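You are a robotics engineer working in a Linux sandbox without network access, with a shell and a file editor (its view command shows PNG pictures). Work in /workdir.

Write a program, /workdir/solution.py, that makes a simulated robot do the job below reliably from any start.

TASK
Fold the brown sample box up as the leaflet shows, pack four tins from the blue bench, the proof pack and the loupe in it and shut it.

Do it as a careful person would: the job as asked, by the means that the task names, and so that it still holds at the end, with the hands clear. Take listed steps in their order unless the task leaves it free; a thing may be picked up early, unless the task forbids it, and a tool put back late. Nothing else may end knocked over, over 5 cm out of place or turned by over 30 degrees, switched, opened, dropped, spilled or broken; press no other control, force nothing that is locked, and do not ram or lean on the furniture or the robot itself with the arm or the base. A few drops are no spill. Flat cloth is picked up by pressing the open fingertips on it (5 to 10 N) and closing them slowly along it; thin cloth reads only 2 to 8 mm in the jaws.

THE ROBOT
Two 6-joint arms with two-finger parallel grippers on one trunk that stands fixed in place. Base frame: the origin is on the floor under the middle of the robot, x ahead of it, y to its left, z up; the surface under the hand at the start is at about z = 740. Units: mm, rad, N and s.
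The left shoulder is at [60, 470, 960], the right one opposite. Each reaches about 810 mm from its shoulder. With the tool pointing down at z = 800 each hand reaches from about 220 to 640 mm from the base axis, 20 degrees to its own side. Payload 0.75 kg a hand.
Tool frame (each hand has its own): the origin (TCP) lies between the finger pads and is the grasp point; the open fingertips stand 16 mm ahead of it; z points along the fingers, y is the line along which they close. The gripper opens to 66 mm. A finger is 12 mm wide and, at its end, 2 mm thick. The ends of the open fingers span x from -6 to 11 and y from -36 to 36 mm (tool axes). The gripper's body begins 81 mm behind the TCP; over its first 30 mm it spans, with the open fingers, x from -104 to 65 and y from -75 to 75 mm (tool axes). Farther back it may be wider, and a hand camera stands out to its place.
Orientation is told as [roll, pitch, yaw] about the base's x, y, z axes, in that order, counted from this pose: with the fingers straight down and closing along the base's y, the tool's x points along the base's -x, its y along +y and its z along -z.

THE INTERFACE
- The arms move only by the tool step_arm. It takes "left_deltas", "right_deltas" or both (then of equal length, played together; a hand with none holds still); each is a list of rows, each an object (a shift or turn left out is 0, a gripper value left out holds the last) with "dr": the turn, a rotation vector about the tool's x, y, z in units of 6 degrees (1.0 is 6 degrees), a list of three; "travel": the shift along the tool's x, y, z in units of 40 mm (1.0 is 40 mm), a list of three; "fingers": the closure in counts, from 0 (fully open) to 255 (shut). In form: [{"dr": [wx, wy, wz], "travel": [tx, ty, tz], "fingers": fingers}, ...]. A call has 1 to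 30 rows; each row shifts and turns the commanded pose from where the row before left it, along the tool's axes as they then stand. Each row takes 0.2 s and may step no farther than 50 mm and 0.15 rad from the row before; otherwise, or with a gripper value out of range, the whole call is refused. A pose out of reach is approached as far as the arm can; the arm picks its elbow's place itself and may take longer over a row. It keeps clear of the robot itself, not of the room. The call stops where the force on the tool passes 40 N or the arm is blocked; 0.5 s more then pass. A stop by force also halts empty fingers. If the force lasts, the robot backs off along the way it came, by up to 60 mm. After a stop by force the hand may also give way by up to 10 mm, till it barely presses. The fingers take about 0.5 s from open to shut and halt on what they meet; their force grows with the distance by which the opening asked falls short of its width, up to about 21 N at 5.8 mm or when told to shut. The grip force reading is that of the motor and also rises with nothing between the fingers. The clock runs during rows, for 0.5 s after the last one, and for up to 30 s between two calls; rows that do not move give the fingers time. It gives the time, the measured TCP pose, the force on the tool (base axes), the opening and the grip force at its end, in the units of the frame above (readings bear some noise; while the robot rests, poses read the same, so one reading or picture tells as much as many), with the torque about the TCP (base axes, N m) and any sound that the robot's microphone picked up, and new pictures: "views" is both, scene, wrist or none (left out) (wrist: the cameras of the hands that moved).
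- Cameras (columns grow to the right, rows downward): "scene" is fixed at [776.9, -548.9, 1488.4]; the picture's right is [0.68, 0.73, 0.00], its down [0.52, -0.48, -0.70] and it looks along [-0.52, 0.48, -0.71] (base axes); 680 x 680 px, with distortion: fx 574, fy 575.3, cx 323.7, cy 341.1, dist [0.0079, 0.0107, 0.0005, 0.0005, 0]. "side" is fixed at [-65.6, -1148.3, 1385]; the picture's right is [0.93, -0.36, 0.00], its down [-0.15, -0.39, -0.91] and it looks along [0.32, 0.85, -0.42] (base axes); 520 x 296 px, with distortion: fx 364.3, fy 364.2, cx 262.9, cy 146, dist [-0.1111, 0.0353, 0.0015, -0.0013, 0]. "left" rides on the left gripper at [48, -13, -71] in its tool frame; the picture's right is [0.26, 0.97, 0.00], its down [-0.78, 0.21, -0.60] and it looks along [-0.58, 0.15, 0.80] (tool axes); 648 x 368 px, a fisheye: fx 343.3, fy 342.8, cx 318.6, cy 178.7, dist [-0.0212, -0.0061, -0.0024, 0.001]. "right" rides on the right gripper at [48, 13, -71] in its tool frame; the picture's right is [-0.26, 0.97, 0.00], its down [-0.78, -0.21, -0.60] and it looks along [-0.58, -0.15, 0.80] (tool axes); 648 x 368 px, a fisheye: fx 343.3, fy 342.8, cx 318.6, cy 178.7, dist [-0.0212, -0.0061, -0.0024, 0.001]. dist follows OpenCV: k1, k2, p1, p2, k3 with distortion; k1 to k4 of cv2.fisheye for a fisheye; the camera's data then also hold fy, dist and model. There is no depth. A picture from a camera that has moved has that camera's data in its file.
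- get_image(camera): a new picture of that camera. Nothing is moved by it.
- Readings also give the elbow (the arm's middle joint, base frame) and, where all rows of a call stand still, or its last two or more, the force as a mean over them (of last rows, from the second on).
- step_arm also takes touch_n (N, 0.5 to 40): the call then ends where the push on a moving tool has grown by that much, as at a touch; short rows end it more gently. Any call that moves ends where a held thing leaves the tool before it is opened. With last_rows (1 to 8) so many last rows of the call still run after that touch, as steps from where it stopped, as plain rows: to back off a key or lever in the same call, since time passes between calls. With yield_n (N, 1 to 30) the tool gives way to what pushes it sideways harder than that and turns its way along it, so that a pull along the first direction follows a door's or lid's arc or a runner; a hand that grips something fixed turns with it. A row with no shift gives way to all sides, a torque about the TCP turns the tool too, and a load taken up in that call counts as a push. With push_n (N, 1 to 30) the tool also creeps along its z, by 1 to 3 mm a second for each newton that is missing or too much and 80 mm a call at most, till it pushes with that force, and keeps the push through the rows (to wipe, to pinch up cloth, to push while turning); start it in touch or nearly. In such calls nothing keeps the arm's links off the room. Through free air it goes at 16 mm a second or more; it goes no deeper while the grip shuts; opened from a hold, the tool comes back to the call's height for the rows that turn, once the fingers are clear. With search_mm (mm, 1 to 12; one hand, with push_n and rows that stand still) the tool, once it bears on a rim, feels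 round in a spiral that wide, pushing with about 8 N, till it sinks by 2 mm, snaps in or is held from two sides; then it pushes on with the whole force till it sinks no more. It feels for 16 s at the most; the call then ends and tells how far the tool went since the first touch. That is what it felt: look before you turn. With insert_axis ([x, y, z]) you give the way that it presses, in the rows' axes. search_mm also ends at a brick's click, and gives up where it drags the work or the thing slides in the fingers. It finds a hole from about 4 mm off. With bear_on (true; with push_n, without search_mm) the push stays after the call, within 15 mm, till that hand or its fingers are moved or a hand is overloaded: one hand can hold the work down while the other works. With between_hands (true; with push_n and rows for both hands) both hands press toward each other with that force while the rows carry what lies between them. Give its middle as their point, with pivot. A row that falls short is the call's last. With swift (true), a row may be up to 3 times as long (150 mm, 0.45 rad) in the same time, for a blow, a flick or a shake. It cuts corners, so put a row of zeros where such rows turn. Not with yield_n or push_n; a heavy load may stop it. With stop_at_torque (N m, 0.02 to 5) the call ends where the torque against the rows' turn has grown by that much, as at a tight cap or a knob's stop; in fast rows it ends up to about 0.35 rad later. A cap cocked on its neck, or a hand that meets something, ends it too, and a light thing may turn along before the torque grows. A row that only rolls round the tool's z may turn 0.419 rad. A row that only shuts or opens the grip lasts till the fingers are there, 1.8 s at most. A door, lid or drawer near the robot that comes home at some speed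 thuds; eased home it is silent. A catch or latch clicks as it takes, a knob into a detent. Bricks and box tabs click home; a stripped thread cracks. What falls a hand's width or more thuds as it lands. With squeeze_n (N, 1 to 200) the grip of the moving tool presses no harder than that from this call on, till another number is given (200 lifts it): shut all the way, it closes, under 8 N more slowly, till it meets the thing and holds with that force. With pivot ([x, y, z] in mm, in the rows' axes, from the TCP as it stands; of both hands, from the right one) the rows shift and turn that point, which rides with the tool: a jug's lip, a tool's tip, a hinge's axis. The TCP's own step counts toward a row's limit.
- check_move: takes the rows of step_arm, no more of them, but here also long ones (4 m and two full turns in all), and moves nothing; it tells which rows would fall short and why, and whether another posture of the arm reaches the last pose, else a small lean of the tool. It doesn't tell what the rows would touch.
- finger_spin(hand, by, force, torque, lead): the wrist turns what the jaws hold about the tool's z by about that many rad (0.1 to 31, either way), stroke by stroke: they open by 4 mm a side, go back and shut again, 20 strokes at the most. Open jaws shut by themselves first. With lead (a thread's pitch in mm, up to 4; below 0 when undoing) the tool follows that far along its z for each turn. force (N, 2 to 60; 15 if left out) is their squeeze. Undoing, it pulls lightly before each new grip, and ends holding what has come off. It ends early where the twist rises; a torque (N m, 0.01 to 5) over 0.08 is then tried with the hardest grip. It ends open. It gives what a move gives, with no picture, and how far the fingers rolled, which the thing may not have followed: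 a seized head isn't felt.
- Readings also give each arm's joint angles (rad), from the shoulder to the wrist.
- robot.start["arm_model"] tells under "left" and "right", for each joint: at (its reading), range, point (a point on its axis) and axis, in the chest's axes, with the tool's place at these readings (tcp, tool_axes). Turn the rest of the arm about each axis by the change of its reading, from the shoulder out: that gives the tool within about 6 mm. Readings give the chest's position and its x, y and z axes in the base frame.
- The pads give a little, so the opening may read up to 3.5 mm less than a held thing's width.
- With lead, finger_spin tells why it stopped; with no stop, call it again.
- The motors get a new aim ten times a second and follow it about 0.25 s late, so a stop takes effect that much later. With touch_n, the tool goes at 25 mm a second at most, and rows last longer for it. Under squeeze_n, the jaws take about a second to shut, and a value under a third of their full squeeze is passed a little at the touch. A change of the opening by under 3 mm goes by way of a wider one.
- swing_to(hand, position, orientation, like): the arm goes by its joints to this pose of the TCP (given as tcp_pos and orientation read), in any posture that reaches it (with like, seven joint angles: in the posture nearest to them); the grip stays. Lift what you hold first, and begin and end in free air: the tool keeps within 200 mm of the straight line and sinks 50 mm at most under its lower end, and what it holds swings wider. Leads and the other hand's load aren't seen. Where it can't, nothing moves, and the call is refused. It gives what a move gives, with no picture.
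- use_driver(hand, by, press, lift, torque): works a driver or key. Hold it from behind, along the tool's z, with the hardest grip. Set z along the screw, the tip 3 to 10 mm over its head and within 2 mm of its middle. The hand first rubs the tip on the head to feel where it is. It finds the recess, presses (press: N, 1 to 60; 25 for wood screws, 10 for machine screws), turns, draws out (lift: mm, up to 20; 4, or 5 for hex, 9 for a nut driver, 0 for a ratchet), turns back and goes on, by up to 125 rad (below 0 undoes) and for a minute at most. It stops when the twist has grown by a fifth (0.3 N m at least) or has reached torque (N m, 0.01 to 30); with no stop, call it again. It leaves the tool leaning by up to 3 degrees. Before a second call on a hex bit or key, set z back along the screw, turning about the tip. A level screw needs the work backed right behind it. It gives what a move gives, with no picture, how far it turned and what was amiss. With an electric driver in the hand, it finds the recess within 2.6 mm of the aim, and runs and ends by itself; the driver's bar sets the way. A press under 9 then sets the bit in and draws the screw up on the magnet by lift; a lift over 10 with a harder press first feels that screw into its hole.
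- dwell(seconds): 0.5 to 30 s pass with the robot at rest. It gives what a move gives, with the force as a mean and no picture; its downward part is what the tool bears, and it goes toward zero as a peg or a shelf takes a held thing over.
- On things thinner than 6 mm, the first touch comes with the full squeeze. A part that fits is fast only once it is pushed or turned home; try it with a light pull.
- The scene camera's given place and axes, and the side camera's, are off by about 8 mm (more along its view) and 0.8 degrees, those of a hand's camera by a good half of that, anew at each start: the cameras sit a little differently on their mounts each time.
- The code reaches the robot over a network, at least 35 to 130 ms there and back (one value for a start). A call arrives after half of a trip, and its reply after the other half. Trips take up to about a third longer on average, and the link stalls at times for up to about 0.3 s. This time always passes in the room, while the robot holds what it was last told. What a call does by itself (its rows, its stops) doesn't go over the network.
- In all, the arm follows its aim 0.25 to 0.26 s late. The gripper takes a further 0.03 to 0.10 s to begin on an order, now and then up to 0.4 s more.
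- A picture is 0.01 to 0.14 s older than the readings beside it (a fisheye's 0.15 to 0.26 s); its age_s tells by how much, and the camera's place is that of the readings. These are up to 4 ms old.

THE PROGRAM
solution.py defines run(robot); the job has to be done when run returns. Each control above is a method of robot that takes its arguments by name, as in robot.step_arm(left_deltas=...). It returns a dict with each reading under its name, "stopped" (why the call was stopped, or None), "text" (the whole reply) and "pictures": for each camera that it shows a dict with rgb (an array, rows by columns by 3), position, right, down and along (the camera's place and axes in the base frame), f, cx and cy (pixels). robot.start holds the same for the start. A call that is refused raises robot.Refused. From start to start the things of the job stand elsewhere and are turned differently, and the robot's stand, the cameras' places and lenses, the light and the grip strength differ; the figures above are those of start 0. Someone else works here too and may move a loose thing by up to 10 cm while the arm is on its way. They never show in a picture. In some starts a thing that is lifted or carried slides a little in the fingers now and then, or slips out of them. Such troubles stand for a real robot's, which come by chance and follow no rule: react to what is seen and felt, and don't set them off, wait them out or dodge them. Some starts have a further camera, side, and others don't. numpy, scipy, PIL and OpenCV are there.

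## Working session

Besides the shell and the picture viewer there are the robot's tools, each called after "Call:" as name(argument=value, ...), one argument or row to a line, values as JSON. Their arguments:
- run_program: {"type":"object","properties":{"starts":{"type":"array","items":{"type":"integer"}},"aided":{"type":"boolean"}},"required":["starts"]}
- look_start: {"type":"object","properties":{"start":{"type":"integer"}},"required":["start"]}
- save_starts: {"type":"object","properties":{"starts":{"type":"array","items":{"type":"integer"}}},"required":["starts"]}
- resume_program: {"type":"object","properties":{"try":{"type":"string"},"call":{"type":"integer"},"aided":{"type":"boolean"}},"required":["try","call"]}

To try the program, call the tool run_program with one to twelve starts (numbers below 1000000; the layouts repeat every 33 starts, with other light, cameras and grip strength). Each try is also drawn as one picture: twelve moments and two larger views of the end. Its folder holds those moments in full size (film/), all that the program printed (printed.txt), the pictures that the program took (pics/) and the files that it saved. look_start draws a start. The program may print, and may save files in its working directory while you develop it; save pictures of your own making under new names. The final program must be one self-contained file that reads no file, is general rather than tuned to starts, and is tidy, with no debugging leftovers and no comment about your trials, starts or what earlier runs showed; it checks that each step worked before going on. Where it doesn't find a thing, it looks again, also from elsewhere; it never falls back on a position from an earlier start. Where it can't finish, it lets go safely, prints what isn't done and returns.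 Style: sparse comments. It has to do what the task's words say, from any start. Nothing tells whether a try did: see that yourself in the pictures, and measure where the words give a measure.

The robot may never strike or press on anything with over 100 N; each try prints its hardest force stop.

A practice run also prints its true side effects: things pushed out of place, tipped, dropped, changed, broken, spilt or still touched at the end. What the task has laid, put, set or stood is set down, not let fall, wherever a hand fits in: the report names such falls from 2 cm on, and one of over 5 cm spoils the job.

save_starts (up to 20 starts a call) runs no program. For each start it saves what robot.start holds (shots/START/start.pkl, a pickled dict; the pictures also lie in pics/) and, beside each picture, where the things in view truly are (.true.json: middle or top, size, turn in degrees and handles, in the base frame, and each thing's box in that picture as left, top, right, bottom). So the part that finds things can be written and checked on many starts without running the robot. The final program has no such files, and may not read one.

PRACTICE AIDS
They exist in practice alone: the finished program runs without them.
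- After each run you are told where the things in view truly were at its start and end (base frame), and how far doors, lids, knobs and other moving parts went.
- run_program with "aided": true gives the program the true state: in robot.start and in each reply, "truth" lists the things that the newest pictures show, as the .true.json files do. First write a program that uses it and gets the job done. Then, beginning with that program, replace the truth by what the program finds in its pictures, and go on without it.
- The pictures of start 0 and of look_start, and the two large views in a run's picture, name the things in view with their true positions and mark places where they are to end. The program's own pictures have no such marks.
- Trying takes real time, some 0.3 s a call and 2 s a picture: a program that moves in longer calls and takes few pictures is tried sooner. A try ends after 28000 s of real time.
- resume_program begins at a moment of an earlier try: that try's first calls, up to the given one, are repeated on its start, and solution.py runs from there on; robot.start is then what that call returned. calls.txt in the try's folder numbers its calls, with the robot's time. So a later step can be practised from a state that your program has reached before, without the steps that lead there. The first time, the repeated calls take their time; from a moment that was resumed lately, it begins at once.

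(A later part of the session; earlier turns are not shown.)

View /workdir/view/a.png

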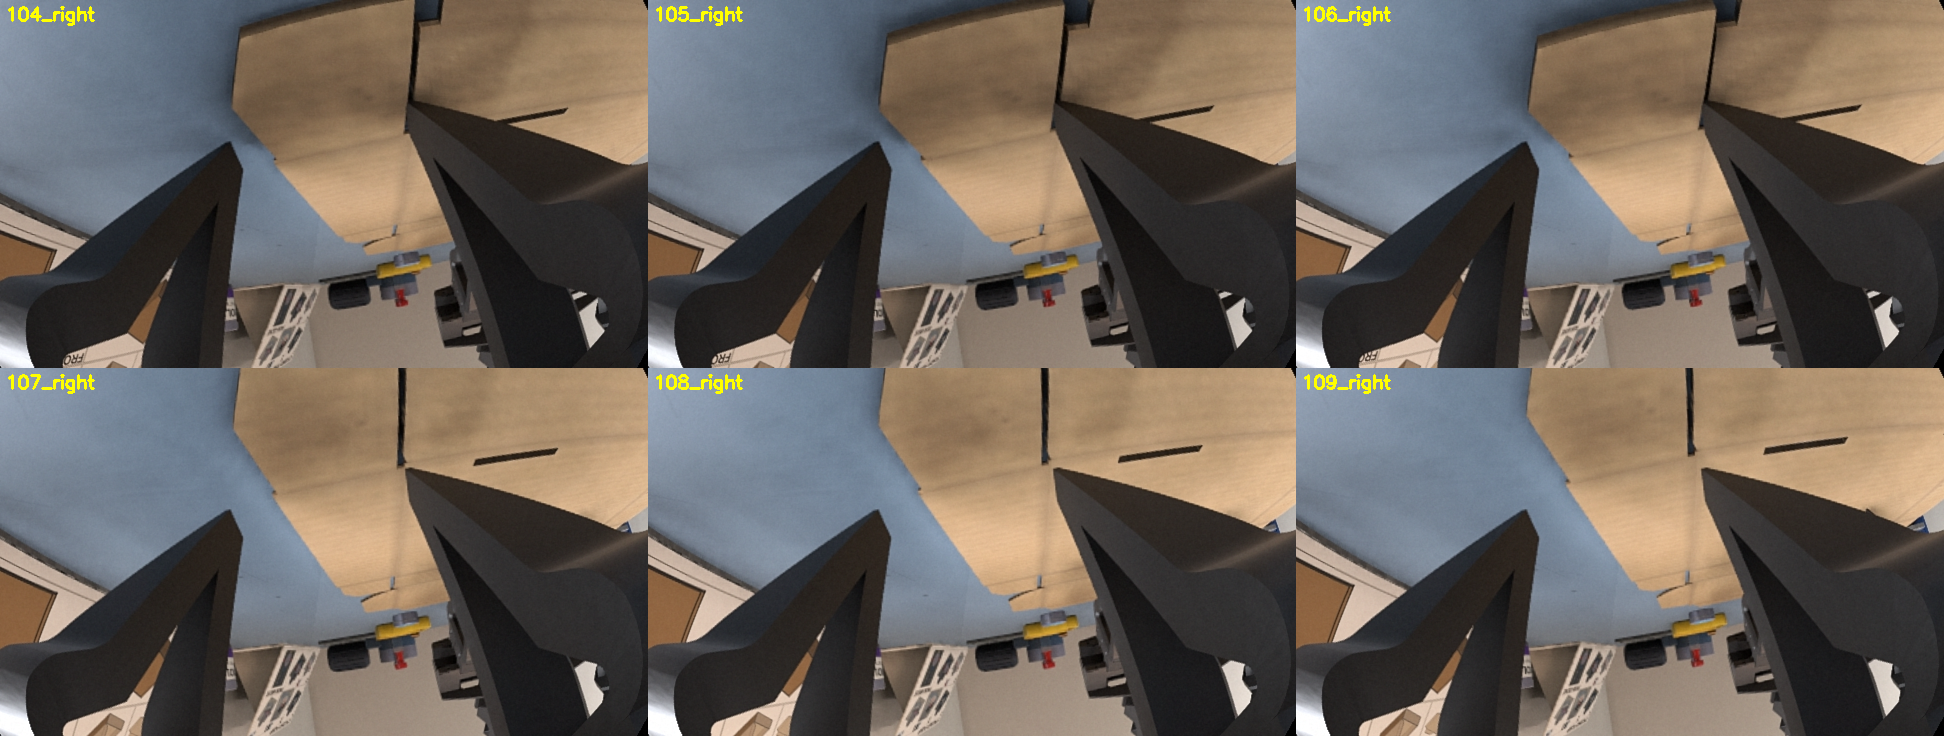

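```bash
cd /workdir && wc -l src/*.py && cat src/arms.py
```

```text
  211 src/arms.py
  129 src/bench.py
   82 src/dev.py
  895 src/job.py
  111 src/kin.py
  399 src/sight.py
   80 src/things.py
 1907 total


STIFFNESS = np.array([43.0, 230, 230, 78, 45, 10])
SAG = np.array([0, 2.0, 2.5, 6, 10, 0]) / 1000
LAG = np.array([2.4, 3.4, 6.2, 3.7, 2.7, 2.5]) / 1000
LAG_BY_LOAD = np.array([0, 1.35, 0, 0, 0, 0]) / 1000
TIP = np.array([2.5, 0.0, 16.0])
OPEN = 66.0


class Trouble(Exception):
    pass


def require(condition, complaint):
    if not condition:
        raise Trouble(complaint)


def pointing(ahead, tilt=0.0, out=Y, lean=0.0):
    """Fingers down, the camera facing 'ahead' and the fingers tilted that way, the hand leaning over to 'out'."""
    ahead = unit(ahead)
    return (rot(np.cross(Z, unit(out)) * np.radians(lean)) @ rot(np.cross(ahead, Z) * np.radians(tilt))
            @ np.c_[-ahead, np.cross(Z, ahead), -Z])


def axes_of(fingers, jaws):
    fingers = unit(fingers)
    jaws = unit(jaws - fingers * (jaws @ fingers))
    return np.c_[np.cross(jaws, fingers), jaws, fingers]


def blend(a, b, t):
    return a[0] + (b[0] - a[0]) * t, a[1] @ rot(rotvec(a[1].T @ b[1]) * t)


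def strides(a, b, step, turn):
    return max(np.linalg.norm(b[0] - a[0]) / step, np.linalg.norm(rotvec(a[1].T @ b[1])) / turn)


def line(a, b, step=25.0, turn=0.11):
    count = int(strides(a, b, step, turn)) + 1
    return [blend(a, b, (i + 1) / count) for i in range(count)]


def reachable(hand, pose):
    q = inverse(hand, *pose)
    return q is not None and (q > Q_LOW + [0, 0, 0.26, 0.6, 2.1, 0.1]).all() and (q < Q_HIGH - 0.1).all()


class Arm:
    """One arm: 'aim' is what its motors were told, 'goal' the true pose that is meant, 'want' the push to exert."""

    def __init__(self, name, reply):
        self.name = name
        self.joints = Unknown([0.02, 0.008, 0.008, 0.025, 0.03, 0.03])
        self.read(reply)
        self.asked = self.opening
        self.halted()
        self.rest()

    def halted(self):
        q = inverse(self.name, *self.seen, near=self.q)
        q = self.q if q is None else q
        self.aim = chain(self.name, q - SAG * gravity(self.name, q))[:2]
        self.push, self.stale = np.zeros(3), True

    def read(self, reply):
        self.seen = (np.array(reply[self.name + '_tcp_pos']),
                     Rot.from_euler('xyz', reply[self.name + '_orientation']).as_matrix() @ DOWN)
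        self.q = np.delete(reply[self.name + '_joint angles'], 2)
        self.opening = reply[self.name + '_opening']

    def rest(self):
        self.goal, self.q_goal = self.pose, self.q + self.joints.value
        self.lead, self.trim, self.push, self.want = np.zeros(6), np.zeros(3), np.zeros(3), np.zeros(3)

    @property
    def pose(self):
        p, R = chain(self.name, self.q + self.joints.value + FLEX * gravity(self.name, self.q))[:2]
        return p + self.seen[0] - chain(self.name, self.q)[0], R

    def angles(self, pose, near=None):
        q = inverse(self.name, pose[0] + self.trim, pose[1], near)
        require(q is not None and (q > Q_LOW).all() and (q < Q_HIGH).all(), f'the {self.name} arm cannot reach there')
        return q

    def row(self, pose, opening=None):
        """The row that brings the soft joints to this pose, in spite of sag and friction."""
        change = self.want - self.push
        self.push = self.push + change * min(1, 3 / (np.linalg.norm(change) + 1e-9))
        q = self.angles(pose, self.q_goal)
        load = gravity(self.name, q)
        self.lead = np.clip(self.lead + (q - self.q_goal) / 0.002, -1, 1)
        points, axes = chain(self.name, q)[2:]
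        torque = np.cross(axes, pose[0] + pose[1] @ TIP - points) @ self.push / 1000
        told = (q - self.joints.value - (SAG + FLEX) * load + torque / STIFFNESS
                + self.lead * (LAG + LAG_BY_LOAD * np.abs(load)))
        aim = chain(self.name, np.clip(told, Q_LOW, Q_HIGH))[:2]
        p, R = blend(self.aim, aim, 1 / max(1, strides(self.aim, aim, 49, 0.148)))
        row = {'travel': (self.aim[1].T @ (p - self.aim[0]) / 40).tolist(),
               'dr': (rotvec(self.aim[1].T @ R) / np.radians(6)).tolist()}
        if opening is not None and abs(opening - self.asked) > 3.2:
            self.asked = opening
            row['fingers'] = float(np.clip(255 * (1 - opening / OPEN), 0, 255))
        self.aim, self.goal, self.q_goal, self.stale = (p, R), pose, q, False
        return row


class Rig:
    def __init__(self, robot):
        self.robot = robot
        self.arms = {hand: Arm(hand, robot.start) for hand in HANDS}
        self.reply, self.clicks = robot.start, 0

    def take(self, reply):
        self.reply = reply
        self.clicks += str(reply.get('heard')).count('click')
        for arm in self.arms.values():
            arm.read(reply)

    def wait(self, seconds):
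        if seconds:
            self.take(self.robot.dwell(seconds=seconds))

    def send(self, paths, openings, **call):
        before = [dict(vars(arm)) for arm in self.arms.values()]
        try:
            for hand, arm in self.arms.items():
                if hand in paths:
                    call[hand + '_deltas'] = [arm.row(*each) for each in zip(paths[hand], openings)]
                elif arm.stale or not np.allclose(arm.push, arm.want):
                    call[hand + '_deltas'] = [arm.row(arm.goal) for _ in openings]
            self.take(self.robot.step_arm(**call))
        except (Trouble, self.robot.Refused) as refusal:
            for arm, state in zip(self.arms.values(), before):
                vars(arm).update(state)
            raise Trouble(str(refusal))
        stop = self.reply['stopped'] or ' '.join(key for key in self.reply if 'out of reach' in key)
        if stop:
            for arm in self.arms.values():
                arm.halted()
        return stop

    def follow(self, paths, opening=None, hold=0, carrying=False, **options):
        """Play one pose a row for each hand named."""
        count = max(len(path) for path in paths.values()) + hold
        paths = {hand: path + [path[-1] if path else self.arms[hand].goal] * count for hand, path in paths.items()}
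        openings = opening + opening[-1:] * hold if isinstance(opening, list) else [opening] * count
        first = 0
        while first < count:
            last = min(count, first + 30)
            stop = self.send({hand: path[first:last] for hand, path in paths.items()}, openings[first:last],
                             **(options if last == count else {}))
            require(not stop or 'left the tool' in stop and not carrying, stop)
            for hand in HANDS if stop else ():
                self.anchor(hand)
            played = re.search(r'row (\d+)', stop)
            first = min(first + int(played[1]), count - 1) if played else last

    def move(self, hand, *poses, step=25.0, **options):
        path = [self.arms[hand].goal]
        for pose in poses:
            path += line(path[-1], pose, step)
        self.follow({hand: path[1:]}, **options)

    def together(self, *pairs, step=6.0, **options):
        paths = {hand: [self.arms[hand].goal] for hand in HANDS}
        for pair in pairs:
            legs = [(paths[hand][-1], pose) for hand, pose in zip(HANDS, pair)]
            count = max(len(line(*leg, step)) for leg in legs)
            for hand, leg in zip(HANDS, legs):
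                paths[hand] += [blend(*leg, (i + 1) / count) for i in range(count)]
        self.follow({hand: path[1:] for hand, path in paths.items()}, **options)

    def fly(self, poses, **options):
        """Go through free air, all joints turning evenly."""
        paths = {}
        for hand, pose in poses.items():
            arm = self.arms[hand]
            arm.trim = np.zeros(3)
            ends = arm.q_goal, arm.angles(pose)
            rough = [chain(hand, q)[:2] for q in np.linspace(*ends, 9)]
            count = int(8 * max(strides(a, b, 32, 0.135) for a, b in zip(rough, rough[1:]))) + 2
            paths[hand] = [chain(hand, q)[:2] for q in np.linspace(*ends, count)[1:]]
        self.follow(paths, **options)

    def anchor(self, hand):
        """Tell the robot the aim outright, since a row that fell short leaves it unknown."""
        p, R = self.arms[hand].aim
        try:
            self.take(self.robot.swing_to(hand=hand, position=p.tolist(),
                                          orientation=Rot.from_matrix(R @ DOWN).as_euler('xyz').tolist()))
        except self.robot.Refused:
            self.arms[hand].halted()

    def settle(self, hand):
        arm = self.arms[hand]
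        for _ in range(3):
            miss = arm.goal[0] - arm.pose[0]
            if np.linalg.norm(miss) < 1.2:
                return
            arm.trim = np.clip(arm.trim + 0.8 * miss, -8, 8)
            self.move(hand, hold=1)

    def press(self, **forces):
        for hand, force in forces.items():
            self.arms[hand].want = np.zeros(3) + force
        change = max(np.linalg.norm(arm.want - arm.push) for arm in self.arms.values())
        if change > 0.01:
            self.follow({hand: [] for hand in forces}, hold=1 + int(change / 3))
```

```bash
cd /workdir && sed -n 1,420p src/job.py
```

```text
# Camera stations: x, distance to the hand's own side, height, then heading, tilt and lean in degrees.
LOOKOUT = (360, 290, 235, -105, 10, 0)
PEEK = (290, 30, 190, 0, -15, 0)
OVER_BLANK = [(330, 200, 290, 0, -20, 0), (330, 60, 190, -10, -5, 10), (290, 70, 100, 10, 0, 0),
              (380, 40, 140, -20, -10, 25), (380, 110, 110, -45, -10, 0), (400, 100, 150, -90, -10, 0),
              (440, 140, 110, -130, 0, 0), (400, 220, 120, -90, 15, 0), (400, 260, 130, -60, -15, -15)]
OVER_THINGS = [(420, 330, 260, 0, -12, 0), (300, 380, 280, 0, -25, 0)]
ELSEWHERE = [(330, 200, 290, 0, -20, 0), (430, 220, 270, -10, -5, 0), (400, 470, 260, -25, -10, 0),
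             (330, 380, 250, -90, -25, 0)]
WHOLE_BENCH = (190, 780, -580, 620)

WORK_X, WORK_Y = 368.0, (-10.0, 4.0)
WALL_TOP = np.array([0, -EAR, 48.2])
SLOTS = np.array([(u, v) for u in (-56, 0, 56) for v in (-25, 29)])
SIDES = {-1: 'near', 1: 'far'}
OTHER = {'left': 'right', 'right': 'left'}
BENT = (24, 20, 44)
TRIES = 5


def station(hand, spot):
    x, y, z, heading, tilt, lean = spot
    s = -SIGN[hand]
    return np.array([x, s * y, BENCH + z]), pointing(rot(Z * np.radians(s * heading)) @ X, tilt, Y * s, lean)


def raised(degrees, flat=Y, up=Z):
    return flat * np.cos(np.radians(degrees)) + up * np.sin(np.radians(degrees))


def backed(pose, distance):
    return pose[0] - pose[1][:, 2] * distance, pose[1]


def lifted(pose, distance):
    return pose[0] + Z * distance, pose[1]


def on_ear(hand, s, tilt, degrees, place, height=0.0, lean=0.0):
    """The jaws across the ear next to that hand, on a side that is so many degrees up."""
    point = [s * SIDE, -98 * SIGN[hand], CARD / 2 + height] + 22.3 * raised(degrees - 3.6, s * X)
    return Box(place).pose(point, pointing(Y * SIGN[hand], tilt, s * X, lean - degrees), TIP + X * 6 * np.sign(tilt))


def on_lid(back, lid, along, u=0.0):
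    return np.array([u, END, CARD / 2]) + WALL * raised(back) + along * raised(back + lid)


class Worker:
    """What is known of the bench, and the moves that all steps share. Points are given in the box's frame."""

    def __init__(self, robot):
        self.rig = Rig(robot)
        self.arms = self.rig.arms
        self.cameras, self.box, self.bench, self.fixtures, self.work = {}, None, None, None, None
        self.things, self.packed, self.holds, self.turns = [], [], {}, list(HANDS)
        self.doubted = np.zeros(2)

    def at(self, point, R, tip=TIP):
        return self.box.pose(point, R, tip)

    def guide(self, hand, R, tip=TIP):
        def go(*points, push=None, **options):
            if push is not None:
                self.arms[hand].want = self.box.frame[1] @ (np.zeros(3) + push)
            self.rig.move(hand, *[self.at(point, R, tip) for point in points], **options)
        return go

    def jaw_pose(self, u, v, z, lean, opening, side=1):
        return self.at([u, v, z], pointing(X, 0, Y, lean), TIP + Y * side * opening / 2)

    def jaws(self, hand, keys, u=0.0, side=1, step=5.0, hold=0):
        """Lead the fingertip on one side through keys of (v, z, lean, opening)."""
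        path, openings = [self.arms[hand].goal], [self.arms[hand].asked]
        for key in keys:
            leg = line(path[-1], self.jaw_pose(u, *key, side), step, 0.08)
            path += leg
            openings += list(np.linspace(openings[-1], key[3], len(leg) + 1)[1:])
        self.rig.follow({hand: path[1:]}, openings[1:], hold)

    def clamp(self, hand, thinnest, thickest, what):
        self.rig.move(hand, opening=0, hold=3)
        if self.arms[hand].opening > thickest:
            self.rig.move(hand, hold=2)
        require(thinnest <= self.arms[hand].opening <= thickest, f'{what} is not in the jaws')

    def pin(self, hand, point, force=17, opening=OPEN, tilt=48, lean=0):
        if self.holds.get(hand) == (*point, opening):
            return
        self.let_go(hand)
        point, R, tip = np.array(point), pointing(Y * SIGN[hand], tilt, X, lean), TIP + X * 5.5
        self.rig.fly({hand: self.at([*point[:2], 80], R, tip)}, opening=opening)
        go = self.guide(hand, R, tip)
        go(point + Z * 8, step=12)
        self.rig.settle(hand)
        go(point, step=4)
        self.rig.press(**{hand: -Z * force})
        self.holds[hand] = (*point, opening)

    def grab(self, hand, point, R, thickness=CARD):
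        """Clamp a standing wall from above."""
        if self.holds.get(hand) == (*point, 0):
            return
        self.let_go(hand)
        self.rig.fly({hand: self.at([*point[:2], 80], R)}, opening=38)
        self.rig.move(hand, self.at(point, R), step=12)
        self.rig.settle(hand)
        self.clamp(hand, thickness / 3, thickness + 4, 'the wall')
        self.holds[hand] = (*point, 0)

    def grab_front(self):
        self.grab('right', (0, -EAR, 15), pointing(X), 3 * CARD)

    def grab_side(self, hand, tilt=12):
        self.grab(hand, (-SIDE - 1.5, -35 * SIGN[hand], 20), pointing(Y * SIGN[hand], tilt))

    def tip_box(self, hand, hinge, axis, degrees):
        """Turn the box that this hand holds about an axis on the bench."""
        (p, R), centre = self.arms[hand].goal, self.box.point(hinge)
        turns = [rot(self.box.frame[1] @ axis * angle) for angle in np.radians(np.linspace(0, degrees, 6)[1:])]
        self.rig.move(hand, *[(centre + turn @ (p - centre), turn @ R) for turn in turns], step=10, hold=2)

    def stand_by(self, hand):
        self.let_go(hand)
        self.rig.fly({hand: station(hand, LOOKOUT)})

    def let_go(self, *hands):
        for hand in set(hands) & set(self.holds):
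            self.rig.press(**{hand: 0})
            if self.holds.pop(hand)[-1] == 0:
                self.rig.move(hand, opening=38, hold=2)
            pose = self.arms[hand].goal
            self.rig.move(hand, lifted(pose, BENCH + 100 - pose[0][2]))

    def retreat(self):
        """Draw both hands out of whatever they are in, the way the fingers point."""
        self.holds = {}
        for hand, arm in self.arms.items():
            arm.rest()
        for hand, arm in self.arms.items():
            self.rig.move(hand, opening=min(OPEN, arm.opening + 14), hold=2, squeeze_n=200)
            if arm.goal[0][2] < BENCH + 200:
                home = unit((shoulder(hand) - arm.goal[0]) * [1, 1, 0])
                p, R = backed(arm.goal, 60)
                up = max(0, BENCH + 200 - p[2])
                self.rig.move(hand, (p + home * 5, R), (p + home * (5 + up / 5) + Z * up, R), step=15)
            self.rig.fly({hand: station(hand, LOOKOUT)}, opening=OPEN)
            self.rig.anchor(hand)

    def view(self, name):
        return View(self.cameras[name], self.rig.reply['pictures'][name], self.arms.get(name))

    def look(self, hands, spot, scene=True):
        self.let_go(*hands)
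        self.rig.fly({hand: station(hand, spot) for hand in hands}, opening=OPEN, hold=2,
                     views='both' if scene else 'wrist')
        return [self.view(name) for name in [*hands] + ['scene'] * scene]

    def locate(self, hands=HANDS, creases=None, spot=LOOKOUT):
        """Find the box anew, with the angles of the creases named as (likely, lowest, highest)."""
        box, views, before = self.box, self.look(hands, spot), self.box.place.value.copy()
        fits = []
        for anywhere in (False, True):
            box.lay(before)
            for name, angles in (creases or {}).items():
                box.expect(name, angles[0], 6)
            if anywhere:
                search(box, views, np.arange(-45, 46, 3))
                search(box, views, np.arange(-6, 7, 3))
            match(box, views, (20, 12))
            seek(box, views, creases or {})
            match(box, views, (12, 6, 3))
            fits.append((misfit(box, views) + 0.02 * anywhere, box.place, copy.deepcopy(box.folds)))
            if fits[0][0] < 0.04:
                break
        error, box.place, box.folds = min(fits, key=lambda fit: fit[0])
        if error > 0.3:
            box.lay(before)
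            require(spot != ELSEWHERE[0], 'the box is not in sight')
            return self.locate(HANDS, creases, ELSEWHERE[0])
        return views

    def survey(self):
        """Find the flat blank, learn from it how cameras and arms are off, and map the bench."""
        self.cameras = {'scene': Camera()}
        for hand, arm in self.arms.items():
            self.cameras[hand], arm.joints.value = Camera(arm.joints), np.zeros(6)
            arm.rest()
        views = self.look(HANDS, OVER_THINGS[1])
        first = views[-1]
        for hand in HANDS:
            for spot in OVER_BLANK + OVER_THINGS[:1]:
                views += self.look([hand], spot, scene=False)
        views += self.look(HANDS, LOOKOUT)
        earlier, self.box = self.box, calibrate(views)
        for arm in self.arms.values():
            arm.rest()
        confirmed = earlier and self.lies_at(earlier.place.value, 0.4)
        require(confirmed or not has_moved(first, views[-1], self.box), 'the blank was moved meanwhile')
        require(misfit(self.box, views) < (0.2 if confirmed else 0.06), 'the flat blank is not in sight')
        self.bench = Bench(*overlay(views, MAP))
        if not self.find_loose(views):
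            self.scan()
        self.bench.find_fixtures(self.box, self.things)
        self.fixtures = Room(self.bench, None, [])
        middle = self.box.point([0, 70, 0])[1] - 70
        self.work = np.array([WORK_X, np.clip(middle, *WORK_Y), 0.0])

    def missing(self, things):
        have = [thing.kind for thing in things]
        return [kind for kind, count in WANTED.items() for _ in range(count - have.count(kind))]

    def inside(self, points):
        centre, turn = self.box.frame
        return (np.abs((points[..., :2] - centre[:2]) @ turn[:2, :2]) < [SIDE - 8, END - 8]).all(-1)

    def take_stock(self, loose, packed):
        """Of all that seems to lie on the bench and in the box, keep the likeliest, as many as there are."""
        kept = []
        for thing in sorted(loose + packed, key=lambda thing: -thing.score):
            if thing.kind in self.missing(kept):
                kept.append(thing)
        self.things, self.packed = ([thing for thing in kept if thing in group] for group in (loose, packed))
        return not self.missing([thing for thing in kept if thing.score > 0.6])

    def find_loose(self, views):
        return self.take_stock([thing for thing in find_things(views, WHOLE_BENCH)
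                                if self.bench.inland[cells(thing.xy)] > 0 and not self.inside(thing.xy)], self.packed)

    def scan(self):
        views = []
        for spots in (OVER_THINGS + ELSEWHERE[:1], ELSEWHERE[1:]):
            for spot in spots:
                views += self.look(HANDS, spot, scene=spot == spots[1])
            if self.find_loose(views):
                break


class Carrier(Worker):
    def room(self, without):
        return Room(self.bench, self.box, [thing for thing in self.things + self.packed if thing is not without])

    def hand_for(self, thing):
        return 'left' if thing.xy[1] > 0 else 'right'

    def grips(self, thing, room):
        """Tool axes that could take the thing up, the best first."""
        hand, options = self.hand_for(thing), []
        radial = np.arctan2(*(thing.xy - shoulder(hand)[:2])[::-1])
        headings = radial + np.radians(np.arange(-100, 101, 10))
        for heading in (thing.yaw, thing.yaw + np.pi) if thing.kind == 'proof pack' else headings:
            for tilt in (0, 12, 24, 34, -12, -24):
                R = pointing(rot(Z * heading) @ X, tilt)
                if all(reachable(hand, holding(thing.xy, lift, R)) for lift in (0, 60)):
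                    gap = room.around(np.r_[thing.xy, BENCH] + bulk(R, OPEN))
                    options.append((min(gap, 16) - 0.12 * abs(tilt) - abs(wrap(heading - radial / 2)), R))
        require(options, f'the {thing.kind} is out of reach')
        return [R for _, R in sorted(options, key=lambda option: -option[0])]

    def aloft(self, hand, pose):
        p, R = backed(pose, 170)
        home = unit((shoulder(hand) - p) * [1, 1, 0])
        return next(((p + home * d, R) for d in range(0, 90, 15) if reachable(hand, (p + home * d, R))), (p, R))

    def pick(self, thing, R):
        hand = self.hand_for(thing)
        self.rig.fly({hand: self.aloft(hand, holding(thing.xy, 0, R))}, opening=OPEN)
        self.rig.move(hand, backed(holding(thing.xy, 0, R), 65), hold=2, views='wrist')
        (x, y), view = thing.xy, self.view(hand)
        found = [other for other in find_things([view], (x - 70, x + 70, y - 70, y + 70))
                 if other.kind == thing.kind and np.linalg.norm(other.xy - thing.xy) < 12]
        if found:
            R = rot(Z * wrap(2 * (found[0].yaw - thing.yaw)) / 2) @ R
            thing.xy, thing.yaw = found[0].xy, found[0].yaw
        else:
            # Glare can hide it from close up: go on only if another scan has shown it in the same place.
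            doubted, self.doubted = self.doubted, thing.xy
            require(np.linalg.norm(doubted - thing.xy) < 6, f'the {thing.kind} is gone from its place')
        pose = holding(thing.xy, 0, R)
        self.rig.move(hand, backed(pose, 26))
        self.rig.settle(hand)
        self.rig.move(hand, pose, step=9)
        require(self.arms[hand].pose[0][2] < pose[0][2] + 7, f'a finger came down on the {thing.kind}')
        self.clamp(hand, WIDTH[thing.kind] - 5, WIDTH[thing.kind] + 2, f'the {thing.kind}')
        return R

    def bring(self, thing, R, route, end):
        """Carry the thing along a route and set it down at a pose, or back where it was if that fails."""
        hand = self.hand_for(thing)
        arm, width = self.arms[hand], WIDTH[thing.kind]

        def set_down(pose):
            self.rig.move(hand, lifted(pose, 12), step=12, carrying=True)
            self.rig.settle(hand)
            self.rig.move(hand, pose, step=5, hold=1, carrying=True)
            require(arm.opening > width - 8, f'the {thing.kind} slipped out')
            require(arm.pose[0][2] < pose[0][2] + 9, f'the {thing.kind} came down on something')
            self.rig.move(hand, opening=width + 7, hold=3)
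            self.rig.move(hand, lifted(pose, 24), lifted(pose, 55), step=12)
            self.rig.move(hand, self.aloft(hand, pose))

        poses = [holding(xy, lift, R) for xy, lift in [(thing.xy, route[0][1])] + route[1:]]
        try:
            self.rig.move(hand, poses[0], step=12, carrying=True)
            self.rig.move(hand, *poses[1:], lifted(end, poses[-1][0][2] - end[0][2]), carrying=True)
            set_down(end)
        except Trouble:
            self.rig.wait(0.5)
            if arm.asked == 0 and arm.opening > width - 8:
                arm.rest()
                nearest = np.argmin([np.linalg.norm((pose[0] - arm.goal[0])[:2]) for pose in poses])
                self.rig.move(hand, lifted(arm.goal, poses[nearest][0][2] - arm.goal[0][2]), *poses[nearest::-1])
                set_down(holding(thing.xy, 0, R))
            raise

    def clear(self, zone):
        """Put the things that lie in a zone of the map aside."""
        away = distance_to(zone)
        for thing in sorted(self.things, key=lambda thing: -away[cells(thing.xy)]):
            if not (zone & thing.covers(MAP)).any():
                continue
            hand, room, radius = self.hand_for(thing), self.room(thing), RADIUS[thing.kind]
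            free = (away > radius + 6) & (self.bench.inland > radius + 8)
            for gap, R in itertools.product((24, 8), self.grips(thing, room)[:12:3]):
                ends = room.fits(bulk(R, OPEN), 8, (free & (room.gaps[0] > radius + gap))[cells(NODES)])
                route = room.route(hand, thing, R, ends)
                if route:
                    break
            require(route, f'there is no room to put the {thing.kind} aside')
            R = self.pick(thing, R)
            self.bring(thing, R, route, holding(route[-1][0], -0.8, R))
            thing.xy = route[-1][0]

    def berth(self, thing, R, room, over):
        """The pose at which the thing and the opened fingers have the most room in the box."""
        hand, options = self.hand_for(thing), []
        spots = grid(-60, 61, -37, 42, 4, 0).reshape(-1, 3)
        liking = (-0.2 * np.linalg.norm(spots[:, None, :2] - SLOTS, axis=-1).min(1)
                  - 3 * (spots[:, 1] * SIGN[hand] > 0) + (np.abs(spots[:, 0]) < 20))
        spots = self.box.point(spots)
        square = self.box.place.value[2] - np.arctan2(R[1, 1], R[0, 1])
        for turn in wrap(square + np.radians(np.arange(0, 360, 90 if thing.kind == 'proof pack' else 15))):
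            turned = rot(Z * turn) @ R
            gaps = room.around(spots[:, None] + Z * CARD + bulk(turned, WIDTH[thing.kind] + 7, thing))
            scores = np.minimum(gaps, 8) - 6 * (gaps < 1) + liking - 0.6 * abs(turn)
            options += [(scores[i], holding(spots[i, :2], CARD - 0.8, turned)) for i in np.argsort(-scores)[:12]]
        for _, pose in sorted(options, key=lambda option: -option[0]):
            way = line(holding(over, OVER_WALL, R), lifted(pose, OVER_WALL))
            if all(reachable(hand, each) for each in way):
                return pose
        raise Trouble(f'there is no room in the box for the {thing.kind}')

    def look_inside(self, hand):
        views = self.locate([hand], {'back': (self.box['back'], 0, 100)}, PEEK)
        x, y = self.box.place.value[:2]
        found = find_things(views, (x - 130, x + 130, y - 120, y + 120), floor=CARD)
        return [thing for thing in found if self.inside(thing.xy) and thing.score > 0.5]

    def pack(self, count):
        if len(self.packed) >= count:
            return
        require(self.things, 'not found: ' + ', '.join(self.missing(self.packed)))
        thing = min(self.things, key=lambda thing: (thing.kind != 'proof pack', self.hand_for(thing) == 'left',
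                                                    np.linalg.norm(thing.xy - self.work[:2])))
        hand, room = self.hand_for(thing), self.room(thing)
        self.stand_by(OTHER[hand])
        ends = np.linalg.norm(NODES - self.box.point([0, -20 * SIGN[hand], 0]), axis=-1) < 22
        for R in self.grips(thing, room):
            route = reachable(hand, holding(NODES[ends].mean(0)[:2], OVER_WALL, R)) and room.route(
                hand, thing, R, ends, OVER_WALL * self.inside(NODES))
            if route:
                break
        require(route, f'there is no way to the box for the {thing.kind}')
        planned = self.berth(thing, R, room, route[-1][0])
        self.bring(thing, self.pick(thing, R), route, planned)
        self.things.remove(thing)
        self.take_stock(self.things, self.look_inside(hand))
        require(len(self.packed) >= count, f'the {thing.kind} is not seen in the box')


class Folder(Carrier):
    def within_reach(self, hand, poses, gap=8):
        return all(reachable(hand, (p, R)) and self.fixtures.around(p + hand_points(50) @ R.T) > gap for p, R in poses)

    def near_place(self):
        """The near side needs bench under it and room from the robot's stand, a far ear room from the leaflet."""
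        for turn in (0, 7, 14):
            place = np.array([max(405 - 1.6 * turn, self.bench.edge + 130), self.work[1], np.radians(turn)])
            if any(self.within_reach(hand, [on_ear(hand, 1, 18, 0, place)], 14) for hand in HANDS):
                break
        return place

    def lies_at(self, place, slack=1):
        return (np.abs(self.box.place.value - place) / slack < [8, 12, 0.06]).all()

    def make_room(self):
        near, zone = self.near_place(), np.zeros(MAP.shape[:2], bool)
        for place in [*np.linspace(self.box.place.value, near, 8), *np.linspace(near, self.work, 4)[1:]]:
            zone |= card_height(Box(place)) > 0
        for place, patch in ((near, (-160, -140, -115, -15)), (self.work, (140, 160, -115, -15)),
                             (self.work, (-22, 22, -220, -175)), (self.work, (-15, 15, 310, 335))):
            zone[cells(Box(place).point(grid(*patch, 2, 0)))] = True
        self.clear(distance_to(zone) < 12)

    def ear_hold(self, goal):
        """A hand, its poses on an ear, as much of the way to a goal as they allow, and whether it can swing up there."""
        start = self.box.place.value
        ends = map(np.array, itertools.product(*np.c_[goal, (start + goal) / 2, start, self.work]))
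        holds = [(s > 0 and 0 < tilt < 20 and goal[2] * SIGN[hand] <= 0, hand, s, tilt)
                 for s in (1, -1) for tilt in (13, 18, 26, 35, -10) for hand in self.turns]
        for gap, end in itertools.product((8, 0), sorted(ends, key=lambda end: np.abs(end - goal) @ [1, 2, 100])):
            way = np.linspace(start, end, 7)
            for swings, hand, s, tilt in sorted(holds, key=lambda hold: not hold[0]):
                pose = partial(on_ear, hand, s, tilt, self.box[SIDES[s] + ' side'])
                borne = self.bench.inland[cells(self.box.point([s * SIDE, -98 * SIGN[hand], 0]))] > 8
                if borne and self.within_reach(hand, [pose(start, 60), *map(pose, way)], gap):
                    return hand, pose, way, swings and np.allclose(end, goal)
        raise Trouble('no ear of the blank is within reach')
```

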